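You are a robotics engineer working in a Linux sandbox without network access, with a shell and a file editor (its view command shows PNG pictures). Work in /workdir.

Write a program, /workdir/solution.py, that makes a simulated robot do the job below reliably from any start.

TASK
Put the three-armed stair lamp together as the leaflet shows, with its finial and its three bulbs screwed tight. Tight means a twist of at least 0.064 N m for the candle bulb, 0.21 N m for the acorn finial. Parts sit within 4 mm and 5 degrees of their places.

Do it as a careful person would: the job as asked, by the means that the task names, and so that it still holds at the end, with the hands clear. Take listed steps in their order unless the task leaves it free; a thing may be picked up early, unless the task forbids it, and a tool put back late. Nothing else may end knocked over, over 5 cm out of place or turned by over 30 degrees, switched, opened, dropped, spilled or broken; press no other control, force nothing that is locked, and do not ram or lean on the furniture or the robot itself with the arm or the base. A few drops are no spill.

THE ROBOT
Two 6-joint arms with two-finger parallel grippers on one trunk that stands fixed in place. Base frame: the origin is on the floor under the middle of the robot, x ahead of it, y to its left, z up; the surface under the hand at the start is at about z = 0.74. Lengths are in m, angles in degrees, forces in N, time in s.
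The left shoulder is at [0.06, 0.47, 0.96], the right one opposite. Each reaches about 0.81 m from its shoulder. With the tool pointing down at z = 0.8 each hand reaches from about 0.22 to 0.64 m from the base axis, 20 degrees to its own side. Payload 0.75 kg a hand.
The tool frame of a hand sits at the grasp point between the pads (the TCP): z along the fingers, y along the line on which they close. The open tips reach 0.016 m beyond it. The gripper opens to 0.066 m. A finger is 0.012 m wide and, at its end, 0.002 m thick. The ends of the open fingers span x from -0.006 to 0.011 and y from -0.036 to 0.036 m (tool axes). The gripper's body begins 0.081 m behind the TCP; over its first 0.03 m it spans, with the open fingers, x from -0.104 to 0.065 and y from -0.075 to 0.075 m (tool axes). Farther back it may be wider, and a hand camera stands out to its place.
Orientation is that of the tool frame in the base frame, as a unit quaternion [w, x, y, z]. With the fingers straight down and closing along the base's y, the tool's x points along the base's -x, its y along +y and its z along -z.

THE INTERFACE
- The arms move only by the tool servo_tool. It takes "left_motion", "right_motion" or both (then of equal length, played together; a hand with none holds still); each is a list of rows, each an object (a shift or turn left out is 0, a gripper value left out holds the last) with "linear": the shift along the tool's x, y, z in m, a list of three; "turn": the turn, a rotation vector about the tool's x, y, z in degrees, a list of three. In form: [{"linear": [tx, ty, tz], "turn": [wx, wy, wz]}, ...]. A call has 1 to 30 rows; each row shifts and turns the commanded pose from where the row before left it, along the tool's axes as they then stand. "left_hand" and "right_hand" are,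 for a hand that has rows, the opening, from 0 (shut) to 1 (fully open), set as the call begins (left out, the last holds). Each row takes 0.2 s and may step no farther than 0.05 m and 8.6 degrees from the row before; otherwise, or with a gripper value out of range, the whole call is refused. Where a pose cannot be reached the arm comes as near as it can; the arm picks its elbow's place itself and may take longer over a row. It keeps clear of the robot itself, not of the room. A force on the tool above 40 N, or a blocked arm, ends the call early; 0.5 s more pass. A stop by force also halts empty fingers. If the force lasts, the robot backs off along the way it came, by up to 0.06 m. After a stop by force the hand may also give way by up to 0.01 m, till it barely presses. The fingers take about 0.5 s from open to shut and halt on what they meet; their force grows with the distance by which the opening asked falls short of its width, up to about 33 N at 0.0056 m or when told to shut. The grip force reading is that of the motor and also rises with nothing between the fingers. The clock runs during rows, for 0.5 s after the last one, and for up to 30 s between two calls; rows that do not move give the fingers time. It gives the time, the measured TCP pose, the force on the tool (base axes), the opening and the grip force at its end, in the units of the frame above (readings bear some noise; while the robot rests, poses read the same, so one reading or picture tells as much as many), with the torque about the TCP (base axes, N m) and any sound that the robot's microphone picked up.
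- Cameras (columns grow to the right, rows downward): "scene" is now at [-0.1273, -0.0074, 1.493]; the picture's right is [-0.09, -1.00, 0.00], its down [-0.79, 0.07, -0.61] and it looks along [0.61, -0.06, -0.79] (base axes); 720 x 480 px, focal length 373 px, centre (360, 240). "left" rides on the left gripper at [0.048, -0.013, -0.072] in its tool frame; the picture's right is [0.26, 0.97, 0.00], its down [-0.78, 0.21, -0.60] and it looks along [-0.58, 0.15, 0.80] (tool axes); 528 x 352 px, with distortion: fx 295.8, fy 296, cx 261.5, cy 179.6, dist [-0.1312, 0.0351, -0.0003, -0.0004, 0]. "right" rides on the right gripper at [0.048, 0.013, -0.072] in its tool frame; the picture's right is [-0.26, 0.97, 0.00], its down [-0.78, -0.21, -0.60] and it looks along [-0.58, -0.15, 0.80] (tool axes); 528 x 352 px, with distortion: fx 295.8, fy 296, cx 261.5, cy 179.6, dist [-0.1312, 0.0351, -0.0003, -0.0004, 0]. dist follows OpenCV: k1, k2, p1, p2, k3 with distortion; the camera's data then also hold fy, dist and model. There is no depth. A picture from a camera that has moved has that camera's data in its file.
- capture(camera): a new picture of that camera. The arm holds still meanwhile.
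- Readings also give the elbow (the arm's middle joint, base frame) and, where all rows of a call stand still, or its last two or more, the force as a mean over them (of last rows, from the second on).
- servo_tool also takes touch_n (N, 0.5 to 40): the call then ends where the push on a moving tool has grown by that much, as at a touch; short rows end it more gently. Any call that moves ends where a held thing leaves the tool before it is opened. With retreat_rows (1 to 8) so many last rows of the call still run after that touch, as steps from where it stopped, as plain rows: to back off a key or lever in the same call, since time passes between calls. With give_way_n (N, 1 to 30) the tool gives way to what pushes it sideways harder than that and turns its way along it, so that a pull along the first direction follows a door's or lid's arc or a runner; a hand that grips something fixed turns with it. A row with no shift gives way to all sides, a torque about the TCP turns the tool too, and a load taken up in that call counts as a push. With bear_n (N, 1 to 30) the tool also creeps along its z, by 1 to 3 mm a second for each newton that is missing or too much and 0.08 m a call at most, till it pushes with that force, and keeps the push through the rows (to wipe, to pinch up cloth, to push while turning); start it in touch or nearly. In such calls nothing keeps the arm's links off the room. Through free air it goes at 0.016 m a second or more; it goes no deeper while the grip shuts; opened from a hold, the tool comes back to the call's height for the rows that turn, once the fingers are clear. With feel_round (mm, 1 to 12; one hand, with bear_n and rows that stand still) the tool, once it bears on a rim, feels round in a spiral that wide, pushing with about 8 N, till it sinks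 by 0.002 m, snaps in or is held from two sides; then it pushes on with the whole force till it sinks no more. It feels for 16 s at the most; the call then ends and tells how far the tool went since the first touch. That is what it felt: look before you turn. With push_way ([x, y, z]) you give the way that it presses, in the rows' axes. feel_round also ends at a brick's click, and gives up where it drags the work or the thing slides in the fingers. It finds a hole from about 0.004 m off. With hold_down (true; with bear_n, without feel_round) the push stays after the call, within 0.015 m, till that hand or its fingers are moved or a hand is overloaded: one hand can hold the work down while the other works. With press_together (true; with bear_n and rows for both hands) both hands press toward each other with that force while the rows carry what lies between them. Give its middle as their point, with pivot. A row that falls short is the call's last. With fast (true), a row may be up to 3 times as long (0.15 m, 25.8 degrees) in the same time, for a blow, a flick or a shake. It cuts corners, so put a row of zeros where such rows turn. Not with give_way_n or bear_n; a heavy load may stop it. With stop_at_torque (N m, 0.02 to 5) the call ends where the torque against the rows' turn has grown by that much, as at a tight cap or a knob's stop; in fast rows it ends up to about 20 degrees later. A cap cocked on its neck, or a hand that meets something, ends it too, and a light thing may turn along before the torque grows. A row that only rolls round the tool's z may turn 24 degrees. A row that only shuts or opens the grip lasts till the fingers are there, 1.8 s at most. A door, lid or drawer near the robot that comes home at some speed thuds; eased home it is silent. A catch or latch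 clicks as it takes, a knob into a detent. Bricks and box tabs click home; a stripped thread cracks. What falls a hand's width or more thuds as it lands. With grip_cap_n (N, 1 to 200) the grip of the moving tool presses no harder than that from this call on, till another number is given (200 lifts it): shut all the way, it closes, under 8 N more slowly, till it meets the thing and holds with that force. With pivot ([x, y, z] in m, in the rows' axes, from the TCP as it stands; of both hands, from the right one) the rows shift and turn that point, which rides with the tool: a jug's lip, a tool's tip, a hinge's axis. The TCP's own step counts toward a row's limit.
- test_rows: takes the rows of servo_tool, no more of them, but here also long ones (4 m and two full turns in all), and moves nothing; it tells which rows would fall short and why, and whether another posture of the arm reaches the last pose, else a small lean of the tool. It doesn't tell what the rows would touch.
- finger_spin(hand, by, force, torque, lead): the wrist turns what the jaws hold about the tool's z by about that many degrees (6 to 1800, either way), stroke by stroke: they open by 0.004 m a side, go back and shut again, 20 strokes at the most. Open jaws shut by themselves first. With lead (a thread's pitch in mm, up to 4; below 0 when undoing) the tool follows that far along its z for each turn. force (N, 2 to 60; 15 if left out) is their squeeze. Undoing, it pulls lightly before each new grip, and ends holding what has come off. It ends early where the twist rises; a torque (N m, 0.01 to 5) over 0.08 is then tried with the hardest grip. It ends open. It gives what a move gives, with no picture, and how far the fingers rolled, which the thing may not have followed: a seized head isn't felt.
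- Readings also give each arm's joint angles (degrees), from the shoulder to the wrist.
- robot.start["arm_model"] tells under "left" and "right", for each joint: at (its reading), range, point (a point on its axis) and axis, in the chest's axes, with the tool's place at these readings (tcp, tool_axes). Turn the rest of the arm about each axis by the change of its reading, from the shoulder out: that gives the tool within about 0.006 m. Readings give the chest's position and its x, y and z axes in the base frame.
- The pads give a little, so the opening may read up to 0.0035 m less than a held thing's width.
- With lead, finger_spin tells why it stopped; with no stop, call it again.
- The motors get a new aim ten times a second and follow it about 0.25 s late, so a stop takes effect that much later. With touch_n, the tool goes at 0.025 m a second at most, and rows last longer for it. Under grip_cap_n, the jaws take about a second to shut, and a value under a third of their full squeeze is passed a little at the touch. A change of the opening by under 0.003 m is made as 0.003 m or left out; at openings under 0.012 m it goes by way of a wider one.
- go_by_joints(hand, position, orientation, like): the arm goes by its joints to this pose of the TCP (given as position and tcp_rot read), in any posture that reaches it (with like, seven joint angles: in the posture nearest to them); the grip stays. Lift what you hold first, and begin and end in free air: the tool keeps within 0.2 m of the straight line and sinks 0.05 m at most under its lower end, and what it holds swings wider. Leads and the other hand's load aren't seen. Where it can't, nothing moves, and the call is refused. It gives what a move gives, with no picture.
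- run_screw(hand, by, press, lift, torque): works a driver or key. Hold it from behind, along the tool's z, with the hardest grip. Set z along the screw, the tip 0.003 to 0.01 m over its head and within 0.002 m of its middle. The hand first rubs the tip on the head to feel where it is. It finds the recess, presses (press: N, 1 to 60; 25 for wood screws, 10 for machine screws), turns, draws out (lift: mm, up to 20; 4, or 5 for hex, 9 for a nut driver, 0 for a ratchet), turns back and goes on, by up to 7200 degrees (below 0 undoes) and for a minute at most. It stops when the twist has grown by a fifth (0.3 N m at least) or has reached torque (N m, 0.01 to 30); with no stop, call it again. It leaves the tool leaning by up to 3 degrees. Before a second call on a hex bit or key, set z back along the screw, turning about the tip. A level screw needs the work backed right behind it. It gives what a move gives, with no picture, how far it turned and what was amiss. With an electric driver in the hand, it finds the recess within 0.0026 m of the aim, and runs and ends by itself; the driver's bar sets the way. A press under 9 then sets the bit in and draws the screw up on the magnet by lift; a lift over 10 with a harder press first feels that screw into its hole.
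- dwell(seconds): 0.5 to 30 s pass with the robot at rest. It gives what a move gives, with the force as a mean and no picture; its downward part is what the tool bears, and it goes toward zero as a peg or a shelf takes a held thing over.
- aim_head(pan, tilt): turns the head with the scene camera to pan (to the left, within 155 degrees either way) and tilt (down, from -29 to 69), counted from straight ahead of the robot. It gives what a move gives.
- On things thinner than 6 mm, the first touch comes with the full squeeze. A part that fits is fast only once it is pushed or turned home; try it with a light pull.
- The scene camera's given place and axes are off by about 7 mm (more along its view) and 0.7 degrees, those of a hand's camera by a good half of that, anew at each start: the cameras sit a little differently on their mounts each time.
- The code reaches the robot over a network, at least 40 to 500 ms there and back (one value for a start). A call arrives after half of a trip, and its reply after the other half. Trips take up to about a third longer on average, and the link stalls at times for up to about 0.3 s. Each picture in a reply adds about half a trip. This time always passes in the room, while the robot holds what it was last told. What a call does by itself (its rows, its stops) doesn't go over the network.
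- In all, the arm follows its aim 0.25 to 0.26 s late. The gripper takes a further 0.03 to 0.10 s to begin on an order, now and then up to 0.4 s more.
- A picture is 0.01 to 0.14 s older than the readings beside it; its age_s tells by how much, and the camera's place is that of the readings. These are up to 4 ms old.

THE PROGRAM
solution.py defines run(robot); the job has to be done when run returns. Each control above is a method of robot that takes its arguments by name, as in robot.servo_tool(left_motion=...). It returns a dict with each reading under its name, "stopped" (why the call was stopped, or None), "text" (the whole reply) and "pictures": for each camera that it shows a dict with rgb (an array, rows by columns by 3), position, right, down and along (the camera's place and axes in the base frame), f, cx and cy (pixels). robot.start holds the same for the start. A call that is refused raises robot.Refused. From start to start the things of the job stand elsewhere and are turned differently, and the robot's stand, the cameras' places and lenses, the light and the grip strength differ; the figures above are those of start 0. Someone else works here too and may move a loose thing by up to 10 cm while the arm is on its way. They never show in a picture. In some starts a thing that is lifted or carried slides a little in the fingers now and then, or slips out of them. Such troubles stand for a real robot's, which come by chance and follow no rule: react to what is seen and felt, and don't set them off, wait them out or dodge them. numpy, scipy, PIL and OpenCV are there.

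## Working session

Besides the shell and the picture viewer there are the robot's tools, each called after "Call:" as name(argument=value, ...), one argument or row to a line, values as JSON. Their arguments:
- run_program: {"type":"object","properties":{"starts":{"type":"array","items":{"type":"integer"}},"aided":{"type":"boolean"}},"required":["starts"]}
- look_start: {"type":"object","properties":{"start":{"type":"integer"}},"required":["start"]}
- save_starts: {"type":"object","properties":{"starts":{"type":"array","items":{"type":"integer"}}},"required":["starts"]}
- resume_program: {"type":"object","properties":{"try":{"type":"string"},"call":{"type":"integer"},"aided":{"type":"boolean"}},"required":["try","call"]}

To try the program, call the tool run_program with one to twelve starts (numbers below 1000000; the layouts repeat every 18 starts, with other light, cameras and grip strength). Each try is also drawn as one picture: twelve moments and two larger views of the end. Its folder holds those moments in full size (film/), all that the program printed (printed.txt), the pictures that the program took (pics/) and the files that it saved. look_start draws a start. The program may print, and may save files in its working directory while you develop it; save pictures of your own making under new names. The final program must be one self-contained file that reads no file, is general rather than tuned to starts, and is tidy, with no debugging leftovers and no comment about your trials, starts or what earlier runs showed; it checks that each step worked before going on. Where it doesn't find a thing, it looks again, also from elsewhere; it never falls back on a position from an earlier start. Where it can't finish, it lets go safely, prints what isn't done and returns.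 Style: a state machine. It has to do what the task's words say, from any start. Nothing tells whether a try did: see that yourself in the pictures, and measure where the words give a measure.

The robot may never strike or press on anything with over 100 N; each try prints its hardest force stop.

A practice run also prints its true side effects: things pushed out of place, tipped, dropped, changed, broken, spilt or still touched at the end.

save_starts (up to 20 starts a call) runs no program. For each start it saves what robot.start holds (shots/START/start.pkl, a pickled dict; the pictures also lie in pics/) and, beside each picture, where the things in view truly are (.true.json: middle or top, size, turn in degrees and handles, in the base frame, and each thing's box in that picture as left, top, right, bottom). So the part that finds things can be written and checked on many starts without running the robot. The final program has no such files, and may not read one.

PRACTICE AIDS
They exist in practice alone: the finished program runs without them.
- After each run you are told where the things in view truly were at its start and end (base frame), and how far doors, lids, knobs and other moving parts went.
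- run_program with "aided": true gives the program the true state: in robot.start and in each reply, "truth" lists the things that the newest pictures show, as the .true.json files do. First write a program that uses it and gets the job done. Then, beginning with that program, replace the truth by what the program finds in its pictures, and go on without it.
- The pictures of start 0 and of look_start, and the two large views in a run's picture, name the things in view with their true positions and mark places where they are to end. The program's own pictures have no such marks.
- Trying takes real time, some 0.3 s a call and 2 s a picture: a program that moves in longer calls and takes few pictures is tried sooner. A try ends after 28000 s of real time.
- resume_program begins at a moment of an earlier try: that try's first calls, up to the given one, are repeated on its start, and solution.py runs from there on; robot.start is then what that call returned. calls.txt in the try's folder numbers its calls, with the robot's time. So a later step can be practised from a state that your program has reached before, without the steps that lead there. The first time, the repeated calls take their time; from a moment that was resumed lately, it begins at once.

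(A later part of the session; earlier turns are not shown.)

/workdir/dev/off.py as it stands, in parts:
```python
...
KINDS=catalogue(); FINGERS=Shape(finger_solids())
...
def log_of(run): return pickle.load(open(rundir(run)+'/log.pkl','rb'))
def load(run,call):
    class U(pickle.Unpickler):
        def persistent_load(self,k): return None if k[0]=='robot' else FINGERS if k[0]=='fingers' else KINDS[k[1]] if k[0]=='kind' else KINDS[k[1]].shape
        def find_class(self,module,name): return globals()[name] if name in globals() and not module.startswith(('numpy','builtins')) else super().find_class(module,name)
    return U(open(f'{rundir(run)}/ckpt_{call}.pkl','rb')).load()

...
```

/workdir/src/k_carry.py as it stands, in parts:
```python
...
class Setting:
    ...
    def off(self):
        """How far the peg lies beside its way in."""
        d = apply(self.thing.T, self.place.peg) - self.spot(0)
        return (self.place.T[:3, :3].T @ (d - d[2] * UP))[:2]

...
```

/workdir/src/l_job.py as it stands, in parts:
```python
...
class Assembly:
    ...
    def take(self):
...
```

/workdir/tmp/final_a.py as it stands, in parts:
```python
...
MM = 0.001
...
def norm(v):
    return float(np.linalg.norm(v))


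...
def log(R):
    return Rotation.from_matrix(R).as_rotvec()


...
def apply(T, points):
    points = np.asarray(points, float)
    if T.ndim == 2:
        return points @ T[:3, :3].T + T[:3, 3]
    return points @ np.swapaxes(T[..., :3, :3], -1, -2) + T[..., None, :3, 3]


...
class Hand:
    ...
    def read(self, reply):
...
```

```bash
cd /workdir && python3 dev/lg.py 042_start168 752 770 -c | cut -c1-230; python3 dev/lg.py 042_start168 475 490 -c | cut -c1-230; cat dev/ov.py | head -30
```

```text
752 > servo_tool left rows3 {} t1721 p[462.6 -59.3 783.3] F[-3.6  6.4  1.3] M[-0.05 -0.01  0.02] w65.8 g0 
752 settled [-0.12  0.03  0.14 -0.2  -0.49  0.11]
753 > servo_tool left rows7 {'left_hand': 0.0, 'grip_cap_n': 16} t1723 p[462.9 -59.4 783.2] F[-3.   5.1  2.8] M[ 0.01  0.05 -0.01] w54.7 g15 
753 grip 54.7 58.0
754 > servo_tool left rows6 {} t1725 p[462.  -60.1 821.5] F[-1.6  0.  -3. ] M[-0.06 -0.03  0.02] w54.7 g15 
755 > capture left
755 in hand [-0.7  -0.19  0.03 -0.28 -0.41  0.18] sag [ 0.03  1.92  0.15  0.49  0.53 -0.02]
755 STATE set_down
755 put shade on arm [306.04 199.68 827.71] cost 3.49 [ 64.97   9.14 125.56 -46.45  52.78 114.33]
756 > go_by_joints left rows0 {} t1726 p[461.6 -60.8 848.4] F[-0.4 -0.1 -3.1] M[-0.04 -0.03 -0.02] w54.7 g15 
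757 > go_by_joints left rows0 {} t1728 p[ 387.7   46.5 1021.9] F[ 2.6 -4.9  0.1] M[ 0.01  0.01 -0.03] w55.9 g17 
758 > go_by_joints left rows0 {} t1730 p[ 345.1  124.  1025.4] F[ 2.4 -3.1 -0.2] M[ 0.    0.01 -0.03] w55.9 g16 
759 > go_by_joints left rows0 {} t1731 p[ 300.7  214.8 1011.6] F[ 1.7 -2.6 -0.8] M[0.   0.07 0.01] w55.9 g16 
760 > go_by_joints left rows0 {} t1732 p[302.1 215.9 984.5] F[ 0.8 -1.2  2.2] M[ 0.09 -0.02 -0.01] w56.1 g17 
761 > capture left
761   seen [ -2.47  -0.12 113.7 ] virtual [ -4.37   0.79 113.87] tilt [-0.58 -0.17 -0.35] F [-1.41 -0.44  2.18] e 0.8
762 > servo_tool left rows4 {} t1734 p[305.2 217.8 970.2] F[ 2.6 -0.9  3.6] M[ 0.   -0.08 -0.05] w55.9 g16 
763 > servo_tool left rows4 {} t1735 p[301.8 218.  968.3] F[ 2.9 -2.   3.7] M[-0.05 -0.11 -0.03] w55.9 g17 
764 > servo_tool left rows12 {} t1738 p[308.  225.3 892.3] F[ 6.  -1.5  1.8] M[ 0.06 -0.07  0.05] w55.8 g16 
764 TROUBLE the left hand has run into something
764 STATE recover
765 > dwell right rows0 {'seconds': 0.5} t1739 p[ 320.  -448.7 1058.5] F[0.6 0.5 0.4] M[ 0.   -0.04  0.02] w65.6 g0 
765 STATE put_aside
766 > servo_tool left rows6 {} t1741 p[304.5 227.9 906.3] F[-0.5  1.2 -3.2] M[-0.06  0.01  0.02] w55.8 g17 
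767 > servo_tool left rows5 {} t1743 p[300.9 230.3 920.3] F[ 0.   0.  -3.6] M[-0.09 -0.02 -0.02] w55.8 g16 
768 > servo_tool left rows4 {} t1744 p[296.4 231.  934.9] F[ 1.2  1.1 -3.2] M[-0.07 -0.04 -0.03] w55.8 g16 
769 > servo_tool left rows5 {} t1746 p[291.8 232.1 949. ] F[ 0.5  0.4 -3.5] M[-0.04  0.01  0.  ] w55.8 g16 
770 > servo_tool left rows5 {} t1747 p[287.5 232.1 963.3] F[ 0.1 -0.2 -1.9] M[-0.08 -0.04  0.03] w55.6 g16 
475 > servo_tool right rows7 {} t1304 p[361.  -76.6 810.9] F[ 0.6  1.5 -2.1] M[ 0.04 -0.02  0.01] w49.5 g0 
476 > capture right
476 released True None 84.75 [([0.363, -0.071, 0.754], 127.0, 102, [0.731, 0.777])]
477 > capture scene
477 STATE choose_job
477 STATE take
477 take bulb 11 left pitch -67.5 yaw 180.0 cost 1.72 [ 56.04  59.29  51.82  14.63  56.59 -41.59]
478 > go_by_joints right rows0 {} t1307 p[ 412.4 -274.5  970.7] F[3.3 1.8 0. ] M[ 0.04 -0.03 -0.02] w49.5 g0 
479 > go_by_joints right rows0 {} t1308 p[ 322.7 -447.5 1059.3] F[2.1 0.4 1.6] M[ 0.02 -0.05 -0.03] w49.5 g0 
480 > servo_tool left rows3 {'left_hand': 0.7424242424242424, 'grip_cap_n': 200} t1309 p[ 320.1  448.2 1058.7] F[ 1.1 -0.5  0.4] M[-0.01  0.05  0.05] w48.8 g0 
481 > go_by_joints left rows0 {} t1311 p[ 438.6  223.9 1035.2] F[-3.1  1.6 -0.9] M[0.1  0.08 0.03] w48.8 g0 
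482 > go_by_joints left rows0 {} t1313 p[361.  -50.  911.2] F[-4.1  5.9 -0.2] M[0.09 0.03 0.01] w48.8 g0 
483 > go_by_joints left rows0 {} t1314 p[368.1 -47.2 812.2] F[-0.8  0.1  0.8] M[ 0.06  0.03 -0.01] w48.8 g0 
484 > capture left
484 revise bulb 1.02 1.02 1.0
485 > servo_tool left rows5 {} t1316 p[373.6 -43.3 790.3] F[ 3.4 -4.3 -1. ] M[ 0.05  0.03 -0.05] w48.8 g0 
486 > capture left
487 > servo_tool left rows7 {} t1319 p[392.1 -55.9 786.4] F[-2.6  4.3  9.2] M[ 0.04  0.17 -0.02] w49.0 g0 
487 TROUBLE the left hand has run into something
487 STATE recover
488 > dwell right rows0 {'seconds': 0.5} t1320 p[ 321.  -448.  1058.7] F[1.8 0.1 0.7] M[ 0.02 -0.01 -0.04] w49.5 g0 
489 > servo_tool left rows3 {'left_hand': 0.7424242424242424, 'grip_cap_n': 200} t1321 p[392.4 -56.1 786.3] F[-1.1  4.   8.8] M[ 0.03  0.24 -0.05] w49.0 g1 
490 > servo_tool left rows9 {} t1324 p[386.9 -26.3 822.3] F[ 2.8 -2.9 -2.1] M[-0.01 -0.01  0.08] w48.8 g0 
490 STATE choose_job
490 STATE survey
# ov.py RUN calls(list expr) [cols] [scale] [-n no overlay]: pictures with believed edges -> tmp/a.png
import sys,pickle,glob,os
sys.path.insert(0,'/workdir/dev'); from mont import mont
for f in sorted(glob.glob('/workdir/src/[a-e]_*.py')): exec(open(f).read())
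a=[x for x in sys.argv[1:] if not x.startswith('-')]
d=glob.glob(f'/workdir/runs/*{a[0]}')[-1]; L=pickle.load(open(d+'/log.pkl','rb'))
want=eval(a[1]); cols=int(a[2]) if len(a)>2 else 2; sc=float(a[3]) if len(a)>3 else 1
kinds=catalogue(); looks={n[1]:n for n in L['notes'] if n[0]=='look'}
ims=[];labs=[]
files=dict(zip([i+1 for i,c in enumerate(L['calls']) if c[0]=='capture'],[f for f in sorted(glob.glob(d+'/pics/*.png'),key=lambda f:int(os.path.basename(f).split('_')[0])) if not os.path.basename(f).startswith('000')]))
for c in want:
    if c>len(L['calls']) or L['calls'][c-1][0]!='capture': continue
    cam=L['calls'][c-1][1]['camera']; p=dict(L['calls'][c-1][2]['pictures'][cam])
    p['rgb']=cv2.imread(files[c])[:,:,::-1]
    im=cv2.resize(np.ascontiguousarray(p['rgb']),None,fx=sc,fy=sc,interpolation=cv2.INTER_CUBIC if sc>1 else cv2.INTER_AREA)
    if c in looks and '-n' not in sys.argv:
        n=looks[c]; v=View(p,n[3],np.array([137.,150,124]))
        for i,name,T,o in n[4]:
            ct=Contour(v,kinds[name].shape,T,[(kinds[m].shape,U) for j,m,U,_ in n[4] if j!=i and norm(U[:3,3]-T[:3,3])<.25],spacing=4)
            col={True:(0,255,0),False:(255,0,0),None:(255,0,255),'-':(0,128,255)}[o]
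            for x,y in ct.found: im[min(int((y+.5)*sc),im.shape[0]-1),min(int((x+.5)*sc),im.shape[1]-1)]=col
    if cam!='scene': im=im[::-1,::-1]
    crop=[x for x in sys.argv if x.startswith('-x')]
    if crop: x0,y0,x1,y1=[int(float(t)*sc) for t in crop[0][2:].split(',')]; im=im[y0:y1,x0:x1]
    ims.append(im); labs.append(f'{c} {cam}')
mont(ims,cols,'/workdir/tmp/a.png',1,labs); print(labs)
```

```bash
cd /workdir && rm -f tmp/a.png && python3 dev/ov.py 042_start168 "[761,774,780,802,811,819,824,828,830]" 3 0.8; python3 dev/lg.py 042_start168 820 1000 | grep -v STATE | cut -c1-170 | head -70
```

```text
['761 left', '774 left', '780 left', '802 left', '811 left', '819 left', '824 left', '828 scene', '830 left']
824 released False [-0.27  0.12 -2.19] 1.49 []
833 find foot 3 0.32 False [393.82 130.88 834.07]
833 find foot 3 0.3 False [393.49 131.18 833.8 ]
835 find foot 3 0.28 False [391.61 132.45 834.21]
835 find foot 3 0.26 False [391.28 133.62 833.91]
840 find foot 3 0.48 False [276.64 110.05 834.  ]
843 find shade 6 -0.27 False [244.01 214.52 867.54]
843 find shade 6 0.66 False [416.31 213.79 769.2 ]
847 find foot 3 0.54 False [327.69 113.   833.77]
847 find foot 3 0.54 False [327.82 113.02 833.78]
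849 find foot 3 0.54 False [327.84 112.94 833.59]
849 find foot 3 0.54 False [327.93 112.92 833.57]
854 find foot 3 0.19 False [252.58 105.99 834.  ]
857 find foot 3 0.38 False [368.29 101.2  834.24]
859 find foot 3 0.38 False [253.51 117.94 833.41]
864 find foot 3 0.19 False [375.94 150.69 834.2 ]
867 find foot 3 0.71 False [327.69 111.03 833.63]
869 find shade 6 0.5 False [409.55 209.47 769.33]
869 find shade 6 0.5 False [409.51 209.36 769.25]
871 find shade 6 0.55 False [406.76 210.97 769.89]
871 find shade 6 0.54 False [406.65 210.78 769.68]
875 find shade 6 0.51 False [383.77 204.45 780.02]
878 find shade 6 0.56 False [400.71 215.38 769.75]
880 find foot 3 0.64 False [326.82 112.27 833.8 ]
880 take shade 6 left pitch -82.5 yaw 195.0 cost 0.59 [ 30.58  26.24 115.36  23.28  29.11  21.31]
884 TROUBLE the shade is not where it was
887 find shade 6 0.45 False [420.7  206.32 769.31]
887 find shade 6 0.46 False [410.82 214.03 780.46]
889 find shade 6 0.57 False [412.09 195.27 769.29]
889 take shade 6 left pitch -135.0 yaw 210.0 cost 5.71 [ 24.43  33.66 131.37 142.16  44.42 -26.31]
892 TROUBLE the left hand has run into something
900 find shade 6 0.51 False [394.03 201.24 769.15]
900 find shade 6 0.5 False [394.08 201.27 769.1 ]
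902 find shade 6 0.52 False [416.21 201.   769.79]
902 find shade 6 0.52 False [416.23 200.91 769.75]
906 find shade 6 0.56 False [384.   200.87 780.01]
909 find shade 6 0.51 False [406.12 203.8  769.66]
909 find shade 6 0.52 False [406.71 203.13 769.43]
911 find shade 6 0.5 False [406.28 202.66 769.38]
911 find shade 6 0.5 False [406.28 202.66 769.38]
915 find shade 6 0.06 False [242.91 174.49 866.33]
917 find shade 6 0.59 False [410.5  218.7  779.65]
919 find shade 6 0.69 False [418.02 205.13 769.76]
919 take shade 6 left pitch -135.0 yaw 210.0 cost 7.92 [ 32.4   32.75 135.    -4.21 -42.35 143.24]
924 TROUBLE the shade is not where it was
930 find shade 6 0.54 False [409.32 191.43 768.96]
930 find shade 6 0.51 False [408.94 195.43 769.72]
932 find shade 6 0.44 False [411.75 217.4  779.55]
932 find shade 6 0.44 False [411.73 217.43 779.54]
935 find shade 6 0.13 False [244.7  173.22 866.24]
937 find shade 6 0.46 False [412.27 213.87 780.17]
939 find shade 6 0.55 False [399.53 206.43 769.3 ]
941 find shade 6 0.65 False [420.57 198.5  769.29]
941 take shade 6 left pitch -135.0 yaw 210.0 cost 6.79 [ 36.7   33.05 133.84   8.53 -41.47 139.74]
945 TROUBLE the left arm did not get where it was sent: stopped (left hand): the force on the tool passed its limit at 45 N (the readings are from after the stop); the co
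946 take shade 6 left pitch -135.0 yaw 210.0 cost 8.53 [ 36.75  33.03 133.88   8.54 -41.39 139.71]
948 TROUBLE the left arm did not get where it was sent: stopped (left hand): the force on the tool passed its limit at 49 N (the readings are from after the stop); the co
949 take shade 6 left pitch -135.0 yaw 210.0 cost 8.72 [ 36.75  33.03 133.88   8.54 -41.39 139.71]
952 TROUBLE the shade is not where it was
956 find shade 6 0.58 False [420.84 216.65 769.24]
956 take shade 6 left pitch -82.5 yaw 165.0 cost 2.73 [ 26.53  37.04  93.41  20.78  56.88 160.58]
960 TROUBLE the shade is not where it was
964 find shade 6 0.56 False [416.88 200.5  769.41]
964 take shade 6 left pitch -127.5 yaw 210.0 cost 5.01 [ 24.97  30.96 129.9  138.35  35.33 -24.15]
969 TROUBLE the shade is not where it was
973 find shade 6 1.06 False [406.41 205.2  768.42]
973 take shade 6 left pitch -45.0 yaw 180.0 cost 3.48 [  23.91   59.87   56.24   23.99  100.88 -152.49]
981 settled [-0.24  0.14  0.11  0.04  0.13  0.2 ]
982 grip 58.5 58.0
984 in hand [ 0.52  0.79  0.18 -0.71  0.61 -0.01] sag [ 0.02  1.4   0.71 -0.22 -0.14  0.3 ]
```

View /workdir/tmp/a.png

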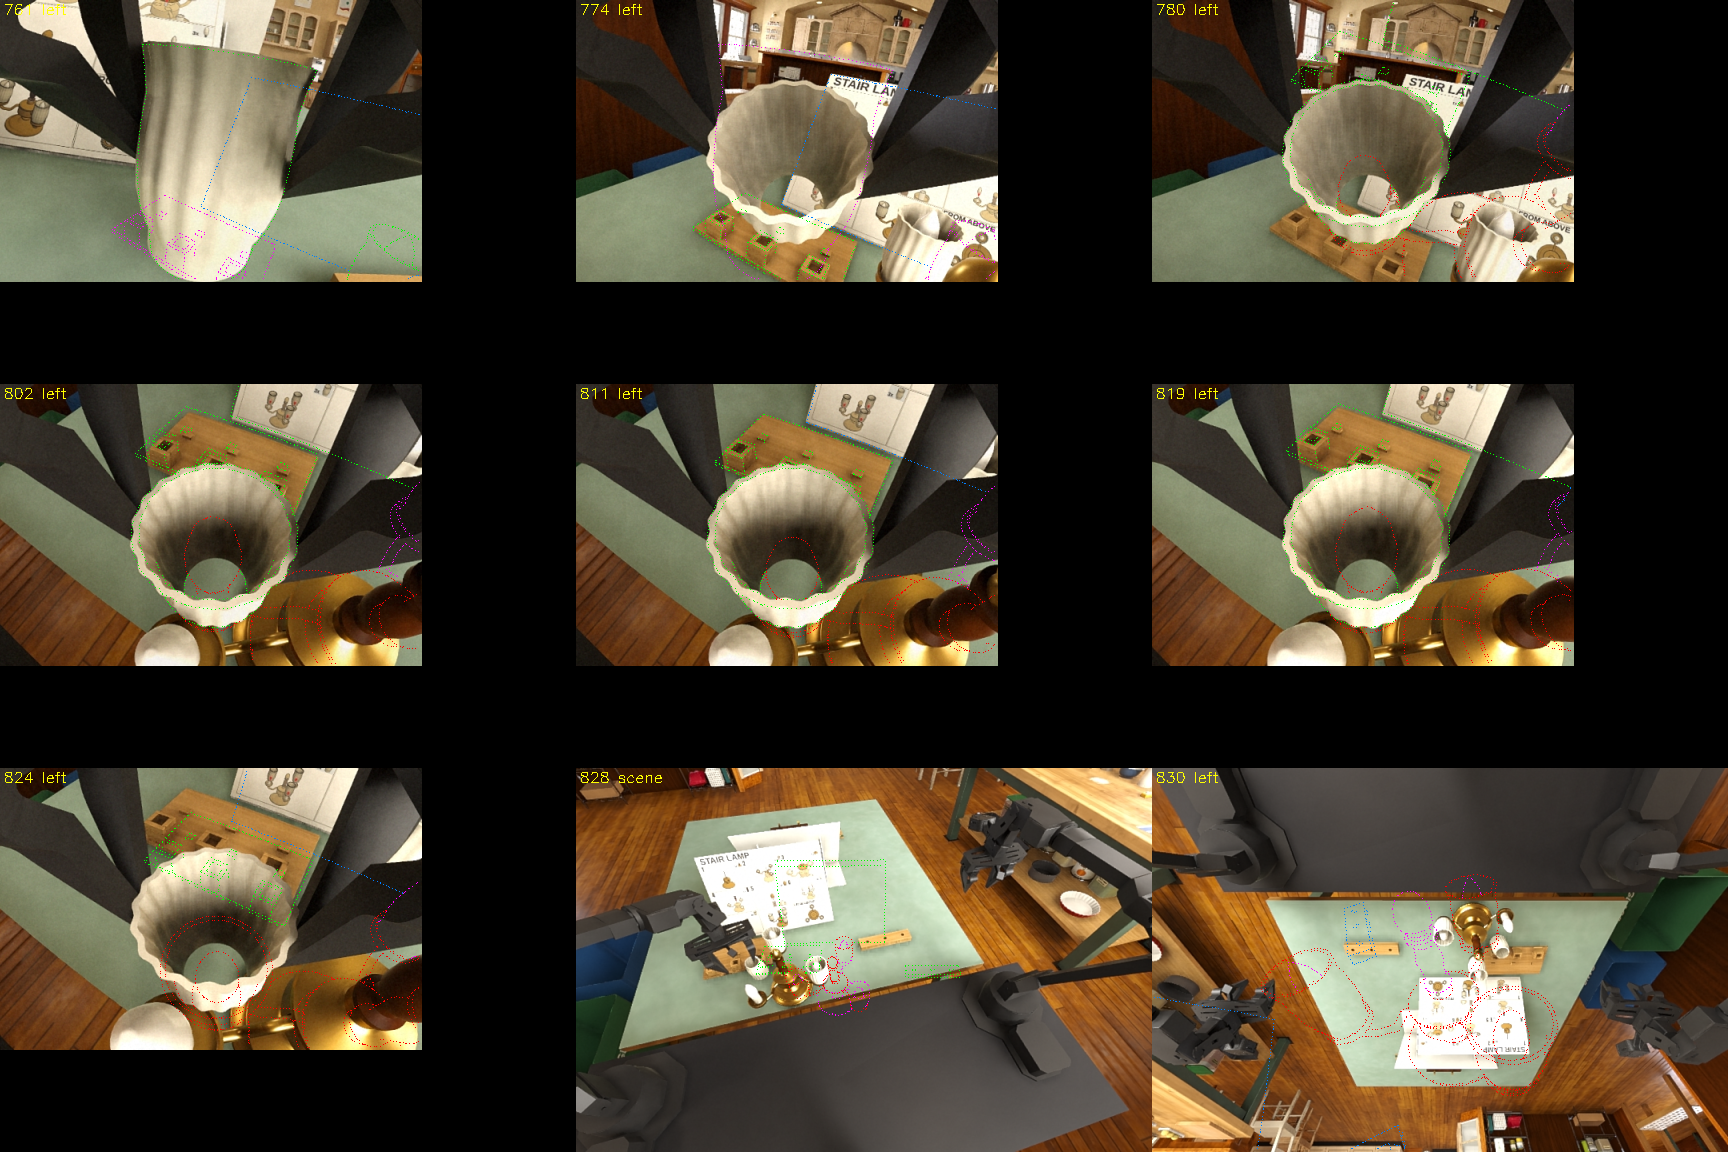

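```bash
cd /workdir && cat > tmp/t.py <<'E'
exec(open('dev/off.py').read())
L=log_of('042_start168')
last={}
looks={n[1]:n for n in L['notes'] if n[0]=='look'}
for i,c in enumerate(L['calls']):
    if c[0]=='capture' and 540<i<880:
        tr=c[2].get('truth',[])
        s=''
        for t in tr:
            if t['name'] in('lamp foot',): s+=f" foot {np.round(np.array(t['middle'][:2])*1e3)} {t.get('turn',t.get('turned'))}"
            if t['name']=='candle bulb' and t['middle'][1]>0.15: s+=f" bulb {np.round(np.array(t['middle'])*1e3)}"
        n=looks.get(i+1)
        b=''
        if n:
            for j,name,T,o in n[4]:
                if name=='foot' or (name in('bulb','arm') and T[1,3]>0.15): b+=f" {name} {np.round(T[:2,3]*1e3)} {o}"
        print(i+1,c[1]['camera'],s,'|',b)
print(tr[0].keys())
E
python3 tmp/t.py | cut -c1-200; ls runs/042_start168/pics | head -5; ls runs/042_start168/pics/*.png | wc -l
```

```text
1003_right.json
1003_right.png
1009_right.json
1009_right.png
1014_right.json
252Traceback (most recent call last):
  File "/workdir/tmp/t.py", line 10, in <module>
    if t['name'] in('lamp foot',): s+=f" foot {np.round(np.array(t['middle'][:2])*1e3)} {t.get('turn',t.get('turned'))}"
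                                                                 ~^^^^^^^^^^
KeyError: 'middle'
```

```bash
cd /workdir && grep -n "def truth_near" -A8 dev/aid.py; python3 - <<'E'
exec(open('/workdir/dev/off.py').read())
L=log_of('042_start168')
print([c[2]['truth'][0] for c in L['calls'][500:520] if c[0]=='capture'][0])
print(sum(c[0]=='capture' for c in L['calls']))
import os
print(sorted(os.listdir('/workdir/runs/042_start168/pics'),key=lambda f:int(f.split('_')[0]))[:14])
E
```

```text
82:def truth_near(thing):
83-    t = next((c[2]['truth'] for c in REC.calls[::-1] if c[0] == 'capture' and 'truth' in c[2]), [])
84-    return [(x['centre'], x['yaw'], x['tilt'], x['foot_top_z']) for x in t if NAMES.get(x['name']) == thing.kind.name and norm(x['centre'] - thing.middle) < .04]
85-
86-
87-def force(hand):
88-    return next(np.array(c[2][hand.name + '_contact_force']) for c in REC.calls[::-1] if c[0] != 'capture')
89-
90-
{'name': 'lamp foot', 'centre': [0.333, 0.099, 0.834], 'size': [0.14, 0.14, 0.188], 'yaw': -103.0, 'tilt': 0, 'foot_top_z': [0.74, 0.928]}
251
['361_left.png', '361_left.json', '367_left.png', '367_left.json', '369_left.png', '369_left.json', '374_left.json', '374_left.png', '381_left.png', '381_left.json', '383_left.png', '383_left.json', '388_left.png', '388_left.json']
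```

```bash
cd /workdir && sed -i "s/t\['middle'\]/t['centre']/g; s/t.get('turn',t.get('turned'))/t['yaw']/" tmp/t.py && python3 tmp/t.py | cut -c1-200
```

```text
547 right  foot [333.  99.] -103.0 bulb [302. 203. 889.] |  foot [335.  92.] None arm [304. 199.] True bulb [305. 199.] True
549 right  foot [333.  99.] -103.0 bulb [299. 202. 887.] |  foot [335.  92.] None arm [302. 199.] True bulb [302. 197.] True
551 right  foot [333.  99.] -103.0 bulb [300. 204. 885.] |  foot [335.  92.] None arm [303. 200.] True bulb [303. 198.] True
556 right  foot [333.  99.] -103.0 bulb [301. 203. 887.] |  foot [335.  92.] True arm [304. 200.] True bulb [303. 198.] True
557 scene  foot [333.  99.] -103.0 bulb [301. 203. 887.] |  foot [335.  92.] None arm [304. 200.] None bulb [303. 198.] None
565 left  foot [333.  99.] -103.0 bulb [301. 203. 887.] |  foot [335.  92.] - arm [303. 200.] True bulb [303. 198.] True
567 left  foot [333.  99.] -103.0 bulb [301. 203. 887.] |  foot [335.  92.] - arm [303. 200.] True bulb [303. 198.] True
570 left  foot [333.  99.] -103.0 bulb [301. 203. 887.] |  foot [335.  92.] - arm [303. 200.] True bulb [303. 198.] True
578 left  foot [333.  99.] -103.0 bulb [303. 204. 885.] |  foot [335.  92.] - arm [306. 201.] True bulb [306. 200.] True
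587 left  foot [333.  99.] -103.0 bulb [303. 204. 883.] |  foot [335.  92.] - arm [306. 201.] True bulb [306. 200.] True
594 left  foot [333.  99.] -103.0 bulb [303. 204. 881.] |  foot [335.  92.] - arm [306. 201.] True bulb [306. 200.] True
601 left  foot [333.  99.] -103.0 bulb [303. 204. 879.] |  foot [335.  92.] - arm [306. 201.] True bulb [306. 200.] True
618 right  foot [333.  99.] -103.0 bulb [303. 204. 879.] |  foot [335.  92.] - arm [306. 201.] - bulb [306. 201.] -
620 right  foot [333.  99.] -103.0 bulb [303. 204. 879.] |  foot [335.  92.] - arm [306. 201.] - bulb [306. 201.] -
627 right  foot [333.  99.] -103.0 bulb [303. 204. 879.] |  foot [335.  92.] - arm [306. 201.] - bulb [306. 201.] -
633 right  foot [333.  99.] -103.0 bulb [303. 204. 879.] |  foot [335.  92.] True arm [306. 201.] - bulb [306. 201.] -
637 right  foot [333.  99.] -103.0 bulb [303. 204. 879.] |  foot [335.  93.] True arm [306. 201.] - bulb [306. 201.] -
642 right  foot [333.  99.] -103.0 bulb [303. 204. 879.] |  foot [335.  93.] True arm [306. 201.] - bulb [306. 201.] -
644 right  foot [333.  99.] -103.0 bulb [303. 204. 879.] |  foot [335.  93.] True arm [306. 201.] - bulb [306. 201.] -
649 right  foot [333.  99.] -103.0 bulb [303. 204. 879.] |  foot [335.  93.] True arm [306. 201.] - bulb [306. 201.] -
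650 scene  foot [333.  99.] -103.0 bulb [303. 204. 879.] |  foot [335.  93.] True arm [306. 201.] True bulb [306. 200.] True
655 right  foot [333.  99.] -103.0 bulb [303. 204. 879.] |  foot [335.  93.] - arm [306. 201.] - bulb [306. 200.] -
657 right  foot [333.  99.] -103.0 bulb [303. 204. 879.] |  foot [335.  93.] - arm [306. 201.] - bulb [306. 200.] -
662 right  foot [333.  99.] -103.0 bulb [303. 204. 879.] |  foot [335.  93.] - arm [306. 201.] - bulb [306. 200.] -
666 right  foot [333.  99.] -103.0 bulb [303. 204. 879.] |  foot [335.  93.] True arm [306. 201.] True bulb [306. 200.] True
669 right  foot [333.  99.] -103.0 bulb [303. 204. 879.] |  foot [335.  93.] True arm [306. 201.] True bulb [306. 200.] None
675 right  foot [333.  99.] -103.0 bulb [303. 204. 879.] |  foot [335.  93.] True arm [306. 201.] True bulb [306. 200.] -
677 right  foot [333.  99.] -103.0 bulb [303. 204. 879.] |  foot [335.  93.] True arm [306. 200.] True bulb [306. 200.] -
682 right  foot [333.  99.] -103.0 bulb [303. 204. 879.] |  foot [335.  93.] True arm [306. 200.] True bulb [305. 200.] True
683 scene  foot [333.  99.] -103.0 bulb [303. 204. 879.] |  foot [335.  93.] True arm [306. 200.] True bulb [305. 200.] None
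688 right  foot [333.  99.] -103.0 bulb [303. 204. 879.] |  foot [335.  93.] - arm [306. 200.] - bulb [305. 200.] -
690 right  foot [333.  99.] -103.0 bulb [303. 204. 879.] |  foot [335.  93.] - arm [306. 200.] - bulb [305. 200.] -
694 right  foot [333.  99.] -103.0 bulb [303. 204. 879.] |  foot [335.  93.] - arm [306. 200.] - bulb [305. 200.] -
697 right  foot [333.  99.] -103.0 bulb [303. 204. 879.] |  foot [335.  93.] True arm [306. 200.] - bulb [305. 200.] -
699 right  foot [333.  99.] -103.0 bulb [303. 204. 879.] |  foot [335.  93.] True arm [306. 200.] - bulb [305. 200.] -
705 right  foot [333.  99.] -103.0 bulb [303. 204. 879.] |  foot [335.  93.] - arm [306. 200.] - bulb [305. 200.] -
710 right  foot [333.  99.] -103.0 bulb [303. 204. 879.] |  foot [335.  93.] True arm [306. 200.] - bulb [305. 200.] -
711 scene  foot [333.  99.] -103.0 bulb [303. 204. 879.] |  foot [335.  93.] True arm [306. 200.] True bulb [305. 200.] None
719 left  foot [333.  99.] -103.0 bulb [303. 204. 879.] |  foot [335.  93.] - arm [306. 200.] - bulb [305. 200.] -
721 left  foot [333.  99.] -103.0 bulb [303. 204. 879.] |  foot [335.  93.] - arm [306. 200.] - bulb [305. 200.] -
730 right  foot [333.  99.] -103.0 bulb [303. 204. 879.] |  foot [335.  93.] - arm [306. 200.] - bulb [305. 200.] -
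733 right  foot [333.  99.] -103.0 bulb [303. 204. 879.] |  foot [335.  93.] True arm [306. 200.] None bulb [305. 200.] -
737 scene  foot [333.  99.] -103.0 bulb [303. 204. 879.] |  foot [335.  93.] True arm [306. 200.] True bulb [306. 200.] None
740 right  foot [333.  99.] -103.0 bulb [303. 204. 879.] |  foot [335.  93.] True arm [306. 200.] - bulb [306. 200.] -
748 left  foot [333.  99.] -103.0 bulb [303. 204. 879.] |  foot [335.  93.] - arm [306. 200.] - bulb [306. 200.] -
750 left  foot [333.  99.] -103.0 bulb [303. 204. 879.] |  foot [335.  93.] - arm [306. 200.] - bulb [306. 200.] -
755 left  foot [333.  99.] -103.0 bulb [303. 204. 879.] |  foot [335.  93.] - arm [306. 200.] - bulb [306. 200.] -
761 left  foot [333.  99.] -103.0 bulb [302. 204. 879.] |  foot [335.  93.] - arm [306. 200.] - bulb [306. 200.] None
773 left  foot [328. 114.] -86.0 bulb [266. 203. 879.] |  foot [335.  93.] - arm [306. 200.] - bulb [306. 200.] None
774 left  foot [328. 114.] -86.0 bulb [266. 203. 879.] |  foot [335.  93.] - arm [306. 200.] - bulb [306. 200.] None
780 left  foot [328. 114.] -86.0 bulb [265. 203. 879.] |  foot [335.  93.] False arm [306. 200.] False bulb [306. 200.] False
787 left  foot [327. 115.] -84.0 bulb [261. 203. 878.] |  foot [335.  93.] False arm [306. 200.] False bulb [306. 200.] False
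789 left  foot [326. 116.] -83.0 bulb [259. 202. 878.] |  foot [335.  93.] False arm [306. 200.] False bulb [306. 200.] False
792 left  foot [325. 117.] -82.0 bulb [255. 201. 879.] |  foot [335.  93.] False arm [306. 200.] False bulb [306. 200.] False
797 left  foot [325. 117.] -82.0 bulb [256. 201. 879.] |  foot [335.  93.] False arm [306. 200.] False bulb [306. 200.] False
802 left  foot [325. 117.] -82.0 bulb [256. 202. 878.] |  foot [335.  93.] False arm [306. 200.] False bulb [306. 200.] False
804 left  foot [325. 117.] -82.0 bulb [257. 202. 879.] |  foot [335.  93.] False arm [306. 200.] False bulb [306. 200.] False
807 left  foot [325. 117.] -82.0 bulb [257. 202. 879.] |  foot [335.  93.] False arm [306. 200.] False bulb [306. 200.] False
811 left  foot [325. 117.] -82.0 bulb [257. 202. 879.] |  foot [335.  93.] False arm [306. 200.] False bulb [306. 200.] False
817 left  foot [325. 117.] -82.0 bulb [257. 202. 879.] |  foot [335.  93.] False arm [306. 200.] False bulb [306. 200.] False
819 left  foot [325. 117.] -82.0 bulb [256. 201. 879.] |  foot [335.  93.] False arm [306. 200.] False bulb [306. 200.] False
824 left  foot [325. 117.] -82.0 bulb [256. 201. 879.] |  foot [335.  93.] False arm [306. 200.] False bulb [306. 200.] False
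825 scene  foot [325. 117.] -82.0 bulb [256. 201. 879.] |  foot [335.  93.] None arm [306. 200.] False bulb [306. 200.] None
828 scene  foot [325. 117.] -82.0 bulb [256. 201. 879.] |  foot [335.  93.] None arm [306. 200.] False bulb [306. 200.] None
830 left  foot [325. 117.] -82.0 bulb [256. 201. 879.] |  foot [335.  93.] False arm [306. 200.] False bulb [306. 200.] False
833 left  foot [325. 117.] -82.0 bulb [256. 201. 879.] |  arm [306. 200.] False bulb [306. 200.] None
835 left  foot [325. 117.] -82.0 bulb [256. 201. 879.] |  arm [306. 200.] False bulb [306. 200.] None
840 scene  foot [325. 117.] -82.0 bulb [256. 201. 879.] |  arm [306. 200.] False bulb [306. 200.] None
843 left  foot [325. 117.] -82.0 bulb [256. 201. 879.] |  foot [277. 109.] False arm [248. 217.] False bulb [259. 198.] True
845 left  foot [325. 117.] -82.0 bulb [256. 201. 879.] |  foot [277. 109.] False arm [248. 217.] None bulb [259. 198.] None
847 left  foot [325. 117.] -82.0 bulb [256. 201. 879.] |  arm [248. 216.] None bulb [259. 198.] True
849 left  foot [325. 117.] -82.0 bulb [256. 201. 879.] |  arm [248. 216.] None bulb [259. 198.] True
854 scene  foot [325. 117.] -82.0 bulb [256. 201. 879.] |  arm [248. 216.] False bulb [259. 198.] True
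857 left  foot [325. 117.] -82.0 bulb [256. 201. 879.] |  arm [248. 216.] False bulb [259. 198.] True
859 left  foot [325. 117.] -82.0 bulb [256. 201. 879.] |  arm [245. 220.] False bulb [260. 198.] None
864 left  foot [325. 117.] -82.0 bulb [256. 201. 879.] |  arm [245. 220.] - bulb [260. 198.] -
867 left  foot [325. 117.] -82.0 bulb [256. 201. 879.] |  arm [245. 220.] False bulb [259. 198.] True
869 left  foot [325. 117.] -82.0 bulb [256. 201. 879.] |  foot [327. 112.] True arm [260. 198.] True bulb [281. 182.] False
871 left  foot [325. 117.] -82.0 bulb [256. 201. 879.] |  foot [326. 112.] True arm [259. 198.] True bulb [281. 182.] None
875 scene  foot [325. 117.] -82.0 bulb [256. 201. 879.] |  foot [327. 112.] True arm [260. 198.] True bulb [281. 182.] None
878 left  foot [325. 117.] -82.0 bulb [256. 201. 879.] |  foot [327. 112.] True arm [260. 198.] True bulb [281. 182.] False
880 left  foot [325. 117.] -82.0 bulb [256. 201. 879.] |  arm [259. 197.] True bulb [281. 182.] False
dict_keys(['name', 'centre', 'size', 'yaw', 'tilt', 'foot_top_z'])
```

```bash
cd /workdir && cat > tmp/t.py <<'E'
exec(open('dev/off.py').read())
import os
rows=[]
for d in sorted(glob.glob('runs/03[1478]_*')+glob.glob('runs/04[0-2]_*')):
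    if not os.path.exists(d+'/log.pkl'): continue
    L=pickle.load(open(d+'/log.pkl','rb'))
    looks=[n for n in L['notes'] if n[0]=='look']
    says=[n for n in L['notes'] if n[0]=='say']
    for k,n in enumerate(says):
        if n[2].startswith('take shade'): take=n[2].split()
        if n[2].startswith('put shade on arm'):
            lk=next((l for l in looks if l[1]>n[1]),None)
            if lk is None: continue
            tr=L['calls'][lk[1]-1][2].get('truth',[])
            sh=max([(T[2,3],T) for j,nm,T,o in lk[4] if nm=='shade'],key=lambda x:x[0])[1]
            shm=apply(sh,KINDS['shade'].shape.centre)
            bs=[(norm(T[:2,3]-sh[:2,3]),T,o) for j,nm,T,o in lk[4] if nm=='bulb']
            _,B,ob=min(bs,key=lambda x:x[0]); bm=apply(B,KINDS['bulb'].shape.centre)
            ts=[np.array(t['centre']) for t in tr if t['name']=='fluted shade' and norm(t['centre']-shm)<.04]
            tb=[np.array(t['centre']) for t in tr if t['name']=='candle bulb' and norm(t['centre']-bm)<.04]
            seen=any(o is True for j,nm,T,o in lk[4] if nm in('arm','bulb','foot','column','cover','finial') and T[2,3]>0.7)
            tro=[m[2] for m in says[k:k+8] if m[2].startswith('TROUBLE')]
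            if ts and tb: rows.append((norm(((ts[0]-tb[0])-(shm-bm))[:2])/MM,seen,float(take[5]),d[5:],n[1],tro[:1]))
            else: rows.append((np.nan,seen,float(take[5]),d[5:],n[1],tro[:1]))
for s in (True,False):
    e=np.array([r[0] for r in rows if r[1]==s]); print(s,len(e),np.isnan(e).sum(),np.nanpercentile(e,[50,75,90,97,100]))
for r in sorted(rows,key=lambda r:-np.nan_to_num(r[0]))[:12]: print(r)
print([r for r in rows if r[5]])
for p in sorted(set(r[2] for r in rows)): print(p,sum(r[2]==p and r[1] for r in rows),sum(r[2]==p and not r[1] for r in rows),end=' | ')
E
python3 tmp/t.py | cut -c1-1200
```

```text
True 225 0 [ 0.92  1.46  2.37  6.13 35.04]
False 3 1 [29.16 42.8  50.98 54.8  56.44]
(56.43544138710655, False, 37.5, '042_start168', 771, [])
(35.035497359823644, True, -45.0, '042_start168', 998, [])
(30.60435493329216, True, -45.0, '042_start168', 984, ['TROUBLE the left hand has run into something'])
(22.06019884879556, True, -45.0, '037_start143', 1088, [])
(9.350648485461617, True, -15.0, '040_start164', 1054, [])
(8.670243905730173, True, -30.0, '041_start178', 916, [])
(7.999719567865759, True, 0.0, '037_start143', 966, [])
(7.790915706711802, True, 37.5, '042_start168', 755, ['TROUBLE the left hand has run into something'])
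(5.477858010003827, True, -45.0, '041_start174', 880, [])
(5.305140217123591, True, -15.0, '041_start177', 987, [])
(4.859661790904587, True, -7.5, '041_start175', 1038, [])
(4.703565919169378, True, -30.0, '037_start143', 1158, [])
[(nan, False, -30.0, '031_start105', 996, ['TROUBLE the right arm did not get where it was sent: stopped (right hand): the held thing left the tool; the commanded pose is now the measured one']), (1.518532308444069, True, -52.5, '034_start115', 961, ['TROUBLE the shade does not show in the fingers as it should']), (0.16335274833919888, True, -45.0, '040_start156', 827, ['TROUBLE the right arm did not get where it was sent: stopped (right hand): the held thing left the tool; the commanded pose is now the measured one']), (7.790915706711802, True, 37.5, '042_start168', 755, ['TROUBLE the left hand has run into something']), (30.60435493329216, True, -45.0, '042_start168', 984, ['TROUBLE the left hand has run into something'])]
-60.0 2 0 | -52.5 11 0 | -45.0 48 0 | -37.5 25 0 | -30.0 43 1 | -22.5 37 0 | -15.0 23 0 | -7.5 6 0 | 0.0 9 0 | 7.5 17 0 | 30.0 3 0 | 37.5 1 1 | 60.0 0 1 | 
```

```bash
cd /workdir && cat src/i_find.py && cat > tmp/t.py <<'E'
exec(open('dev/off.py').read())
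import os
LAMP=('arm','bulb','foot','column','cover','finial','shade')
nw=0
for d in sorted(glob.glob('runs/03[1478]_*')+glob.glob('runs/04[0-2]_*')):
    if not os.path.exists(d+'/log.pkl'): continue
    L=pickle.load(open(d+'/log.pkl','rb'))
    says=[n for n in L['notes'] if n[0]=='say']
    first=next((n[1] for n in says if n[2].startswith('pushed')),None)
    prev=None; out=[]
    for i,c in enumerate(L['calls']):
        if c[0]=='capture' and first and i>first:
            t=[t for t in c[2].get('truth',[]) if t['name']=='lamp foot']
            if t:
                p=np.array([*t[0]['centre'][:2],t[0]['yaw']])
                if prev is not None:
                    dd=norm(p[:2]-prev[:2])/MM; da=abs((p[2]-prev[2]+180)%360-180)
                    if dd>5 or da>5: out.append((i+1,round(dd),round(da),[n[2][:28] for n in says if n[1]<=i and n[2].startswith(('take','put'))][-1]))
                prev=p
    if out: print(d[5:],out)
E
python3 tmp/t.py | cut -c1-400
```

```text
# ---------------------------------------------------------------- finding things

class Search:
    """Finds things in one view by trying their rests all over the table."""

    def __init__(self, world, view, but=()):
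        self.world, self.view = world, view
        self.evidence = view.share - np.float32(0.45)
        self.evidence[..., WHITE] *= np.clip((view.signal[..., 0] - 0.45) / 0.3, 0.1, 1)  # a shade is dark inside
        self.evidence[(view.robot_depth < 9) | ~world.table_in(view)] = 0
        self.evidence[[0, -1]] = self.evidence[:, [0, -1]] = 0
        for thing in world.known(but):
            self.explain(thing)

    def explain(self, thing):
        """What a known thing covers speaks for no other; only holders and the leaflet leave room before them."""
        kind = thing.kind
        covered = np.any([self.view.covered_by(apply(thing.T, piece), 4 if kind.name == 'leaflet' else 1)[0]
                          for piece in kind.shape.pieces], 0)
        if kind.material == WOOD:
            self.evidence[covered, BRASS] -= 0.6 * np.maximum(self.evidence[covered, WOOD], 0)
        self.evidence[covered, slice(None) if kind.is_part else kind.material] = -0.05

    def colour_score(self, kind, poses, offsets=np.zeros((1, 3))):
        """For each pose and each shift of it, how well the colours under the shape suit it."""
        points = apply(poses, kind.probes)[:, None] + offsets[:, None]
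        return self.evidence[(*self.view.cells(self.view.pixels(points)), kind.probe_material)] @ kind.probe_weight

    def guesses(self, kind, centre, radius, count):
        """The poses, unlike each other, that suit the colours best."""
        step = np.clip(kind.shape.radius / 16, 2.5 * MM, 8 * MM)
        grid = np.mgrid[0.15:0.9:step, -0.8:0.8:step, 0:1].reshape(3, -1).T
        in_reach = np.hypot(grid[:, 0] - shoulder(1)[0], np.abs(grid[:, 1]) - shoulder(1)[1]) < 0.76
        grid = grid[(np.linalg.norm(grid[:, :2] - centre[:2], axis=1) < radius) & (in_reach | (not kind.is_part))]
        promising = cv2.dilate(np.ascontiguousarray(self.evidence[..., kind.material]), np.ones((3, 3))) > 0.05
        poses, scores = [], []
        for rest in kind.rests:
            mark = apply(rest, kind.mark)
            heights = (10 * MM, 40 * MM, 70 * MM) if kind.name == 'shade' else (mark[2],)
            spots = grid[np.any([promising[self.view.cells(self.view.pixels(grid + (TABLE_Z + z) * UP))]
                                 for z in heights], 0)]
            for yaw in kind.yaws(rest) if len(spots) else ():
                T = shift(z=TABLE_Z) @ rz(yaw) @ shift(*-mark[:2]) @ rest
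                score = self.colour_score(kind, T[None], spots)[0]
                for k in np.argsort(-score)[:200]:
                    poses.append(moved(T, spots[k]))
                    scores.append(score[k] + 0.1 * (len(kind.yaws(rest)) == 1))
        if not poses:
            return []
        poses, scores, chosen = np.array(poses), np.array(scores), []
        ends = kind.shape.radius * np.vstack([np.zeros(3), np.eye(3)[2 if kind.is_round else 0:]])
        ends = apply(poses, kind.shape.centre + ends)
        while len(chosen) < count and scores.max() > 0.03:
            best = np.argmax(scores)
            chosen.append(poses[best])
            scores[np.linalg.norm(ends - ends[best], axis=2).max(1) < min(0.6 * kind.shape.radius, 0.025)] = -1
        return chosen

    def quality(self, kind, fit):
        """How well a fit is borne out by edges, by the colours inside it and by those around it; at most about 1."""
        if fit is None or fit.edges < Fit.LEAST_EDGES:
            return 0.0
        inside = self.colour_score(kind, fit.T[None])[0, 0]
        contrast = fit.contour.outline_score(fit.T, np.zeros((1, 6)), 2)[0]
        return 0.5 * fit.support + min(0.6 * inside, 3 * inside - 0.2) + 0.3 * contrast - 0.003 * fit.surprise

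    def fit(self, thing, T, propped=False):
        """The quality and the fit for a thing that rests near a pose, on the table or, less surely, on a holder."""
        kind, world, into, J = thing.kind, self.world, adjoint(inv(T)), self.view.camera.jacobian()
        error = kind.rest_error(kind.yaw_step / DEG / 2, 3, propped)
        root = into @ adjoint(shift(*apply(T, kind.shape.centre))) * error
        spread = root @ root.T + into @ J @ world.belief.P @ J.T @ into.T
        others = world.in_front_of(self.view, thing, T)
        fit = best_fit(self.view, kind.shape, T, spread, others, kind.is_round, world.rng)
        if fit:
            fit.propped = propped
        return self.quality(kind, fit) - 0.05 * propped, fit

    def on_top(self, kind, T):
        """If a pose reaches into a holder, the one nearer to the camera that lies on top of it; else None."""
        holders = [(thing.shape, thing.T) for thing in self.world.known() if thing.kind.material == WOOD]
        ray = self.view.T[:3, 3] - apply(T, kind.shape.centre)
        poses = np.array([moved(T, lift * ray / ray[2]) for lift in np.arange(0, 40, 3) * MM])
        points = apply(poses, kind.shape.skin[:250])
        first = np.argmax(self.world.gaps(points, np.zeros(points.shape[1]), holders, 5 * MM) > -3 * MM)
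        return poses[first] if first and kind.is_round else None

    def best(self, thing, centre=np.zeros(2), radius=9.0, count=8):
        """The quality and the fit of the likeliest pose for a thing.

        An arm may also lean from a pocket to the table. It gets a bonus then, for it hardly shows against the foot.
        """
        kind, world = thing.kind, self.world
        places = [place for place in free_places(world, thing) if norm(place.T[:2, 3] - centre[:2]) < radius]
        likely = [thing.T] * bool(norm(thing.T[:2, 3] - centre[:2]) < radius and thing.T[2, 3] > TABLE_Z - 5 * MM)
        mirages = [spot for name, spot in world.mirages if name == kind.name and self.view.camera is world.eye]
        guesses = self.guesses(kind, centre, radius, count)
        poses = [(T, False, 0) for T in guesses + likely + [place.T for place in places]]
        poses += [(self.on_top(kind, T), True, 0) for T in guesses]
        poses += [(place.T @ TIPPED_OUT, True, 0.25) for place in places if place.snug]
        fits = [(quality + bonus, fit) for T, propped, bonus in poses
                if T is not None and all(norm(apply(T, kind.shape.centre) - spot) > 0.025 for spot in mirages)
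                for quality, fit in [self.fit(thing, T, propped)]]
        return max(fits, key=lambda pair: pair[0], default=(0.0, None))

    def revise(self, thing):
        """Adopts another way of lying for a thing if this view clearly speaks for it; tells whether it did."""
        kept, (quality, fit) = self.fit(thing, thing.T)[0], self.best(thing, thing.middle, 0.04, 5)
        say('revise', thing.kind.name, kept, quality, fit and fit.T[:3, 2] @ thing.T[:3, 2])
        if quality < max(kept + 0.08, 0.55) or fit.T[:3, 2] @ thing.T[:3, 2] > 0.9:
            return False
        self.adopt(thing, fit)
        return True

    def has_sunk(self, thing):
        """Adopts the place in the lamp over which a part stood, if it is seen there; tells whether it did."""
        for place in free_places(self.world, thing):
            if place.in_lamp and norm(place.error(thing)[:2]) < 25 * MM and place.error(thing)[2] > -15 * MM:
                thing.seat = place
                thing.take_seat(shift(z=thing.kind.thread / 2))
                thing.loosen(0, thing.kind.thread / MM / 2 * UP, thing.T)
                return bool(self.world.measure(self.view, thing, True))
        return False

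    def find(self, thing, least, centre=np.zeros(2), radius=9.0):
        """Adopts the likeliest pose for a thing, if its quality is at least so high."""
        quality, fit = self.best(thing, centre, radius)
        say('find', thing.kind.name, self.world.things.index(thing), quality, fit and fit.propped, fit and apply(fit.T, thing.shape.centre) / MM)
        if quality > least:
            self.adopt(thing, fit)
        return thing.known

    def adopt(self, thing, fit):
        """Takes it that a thing lies as fitted; a foot keeps its turn as far as the fit leaves that open."""
        before = thing.T
        thing.put(fit.guess)
        error = thing.kind.rest_error(20, 20, fit.propped)
        thing.loosen(error[:3] / DEG, error[3:] / MM, thing.level_frame)
        thing.known, thing.checked, thing.done, thing.misses, thing.seat = True, False, False, 0, None
        self.world.learn(self.view, thing, fit)
        if thing.kind.name == 'foot':
            thing.local = min((thing.local @ T for T in SLOTS), key=lambda T: gap(T, before)[1])
            if any(cover.in_lamp for cover in self.world.all('cover')):
                thing.put(pose(before[:3, :3], thing.T[:3, 3]))
                thing.loosen(4 * UP, 3 - 2 * UP, thing.T)
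        self.explain(thing)
031_start103 [(854, 5, 0, 'take bulb 12 right pitch 0.0')]
031_start109 [(687, 6, 1, 'take bulb 13 right pitch 0.0'), (704, 8, 1, 'take bulb 13 right pitch 0.0')]
037_start140 [(715, 5, 0, 'take bulb 13 right pitch 0.0')]
037_start143 [(743, 5, 1, 'take bulb 12 left pitch 0.0 ')]
041_start168 [(426, 15, 1, 'put arm on None [510.   119.'), (435, 19, 0, 'put arm on None [510.   119.')]
041_start171 [(585, 9, 1, 'take bulb 13 right pitch 0.0')]
042_start168 [(773, 16, 17, 'put shade on arm [306.03 199'), (952, 7, 1, 'take shade 6 left pitch -135')]
```

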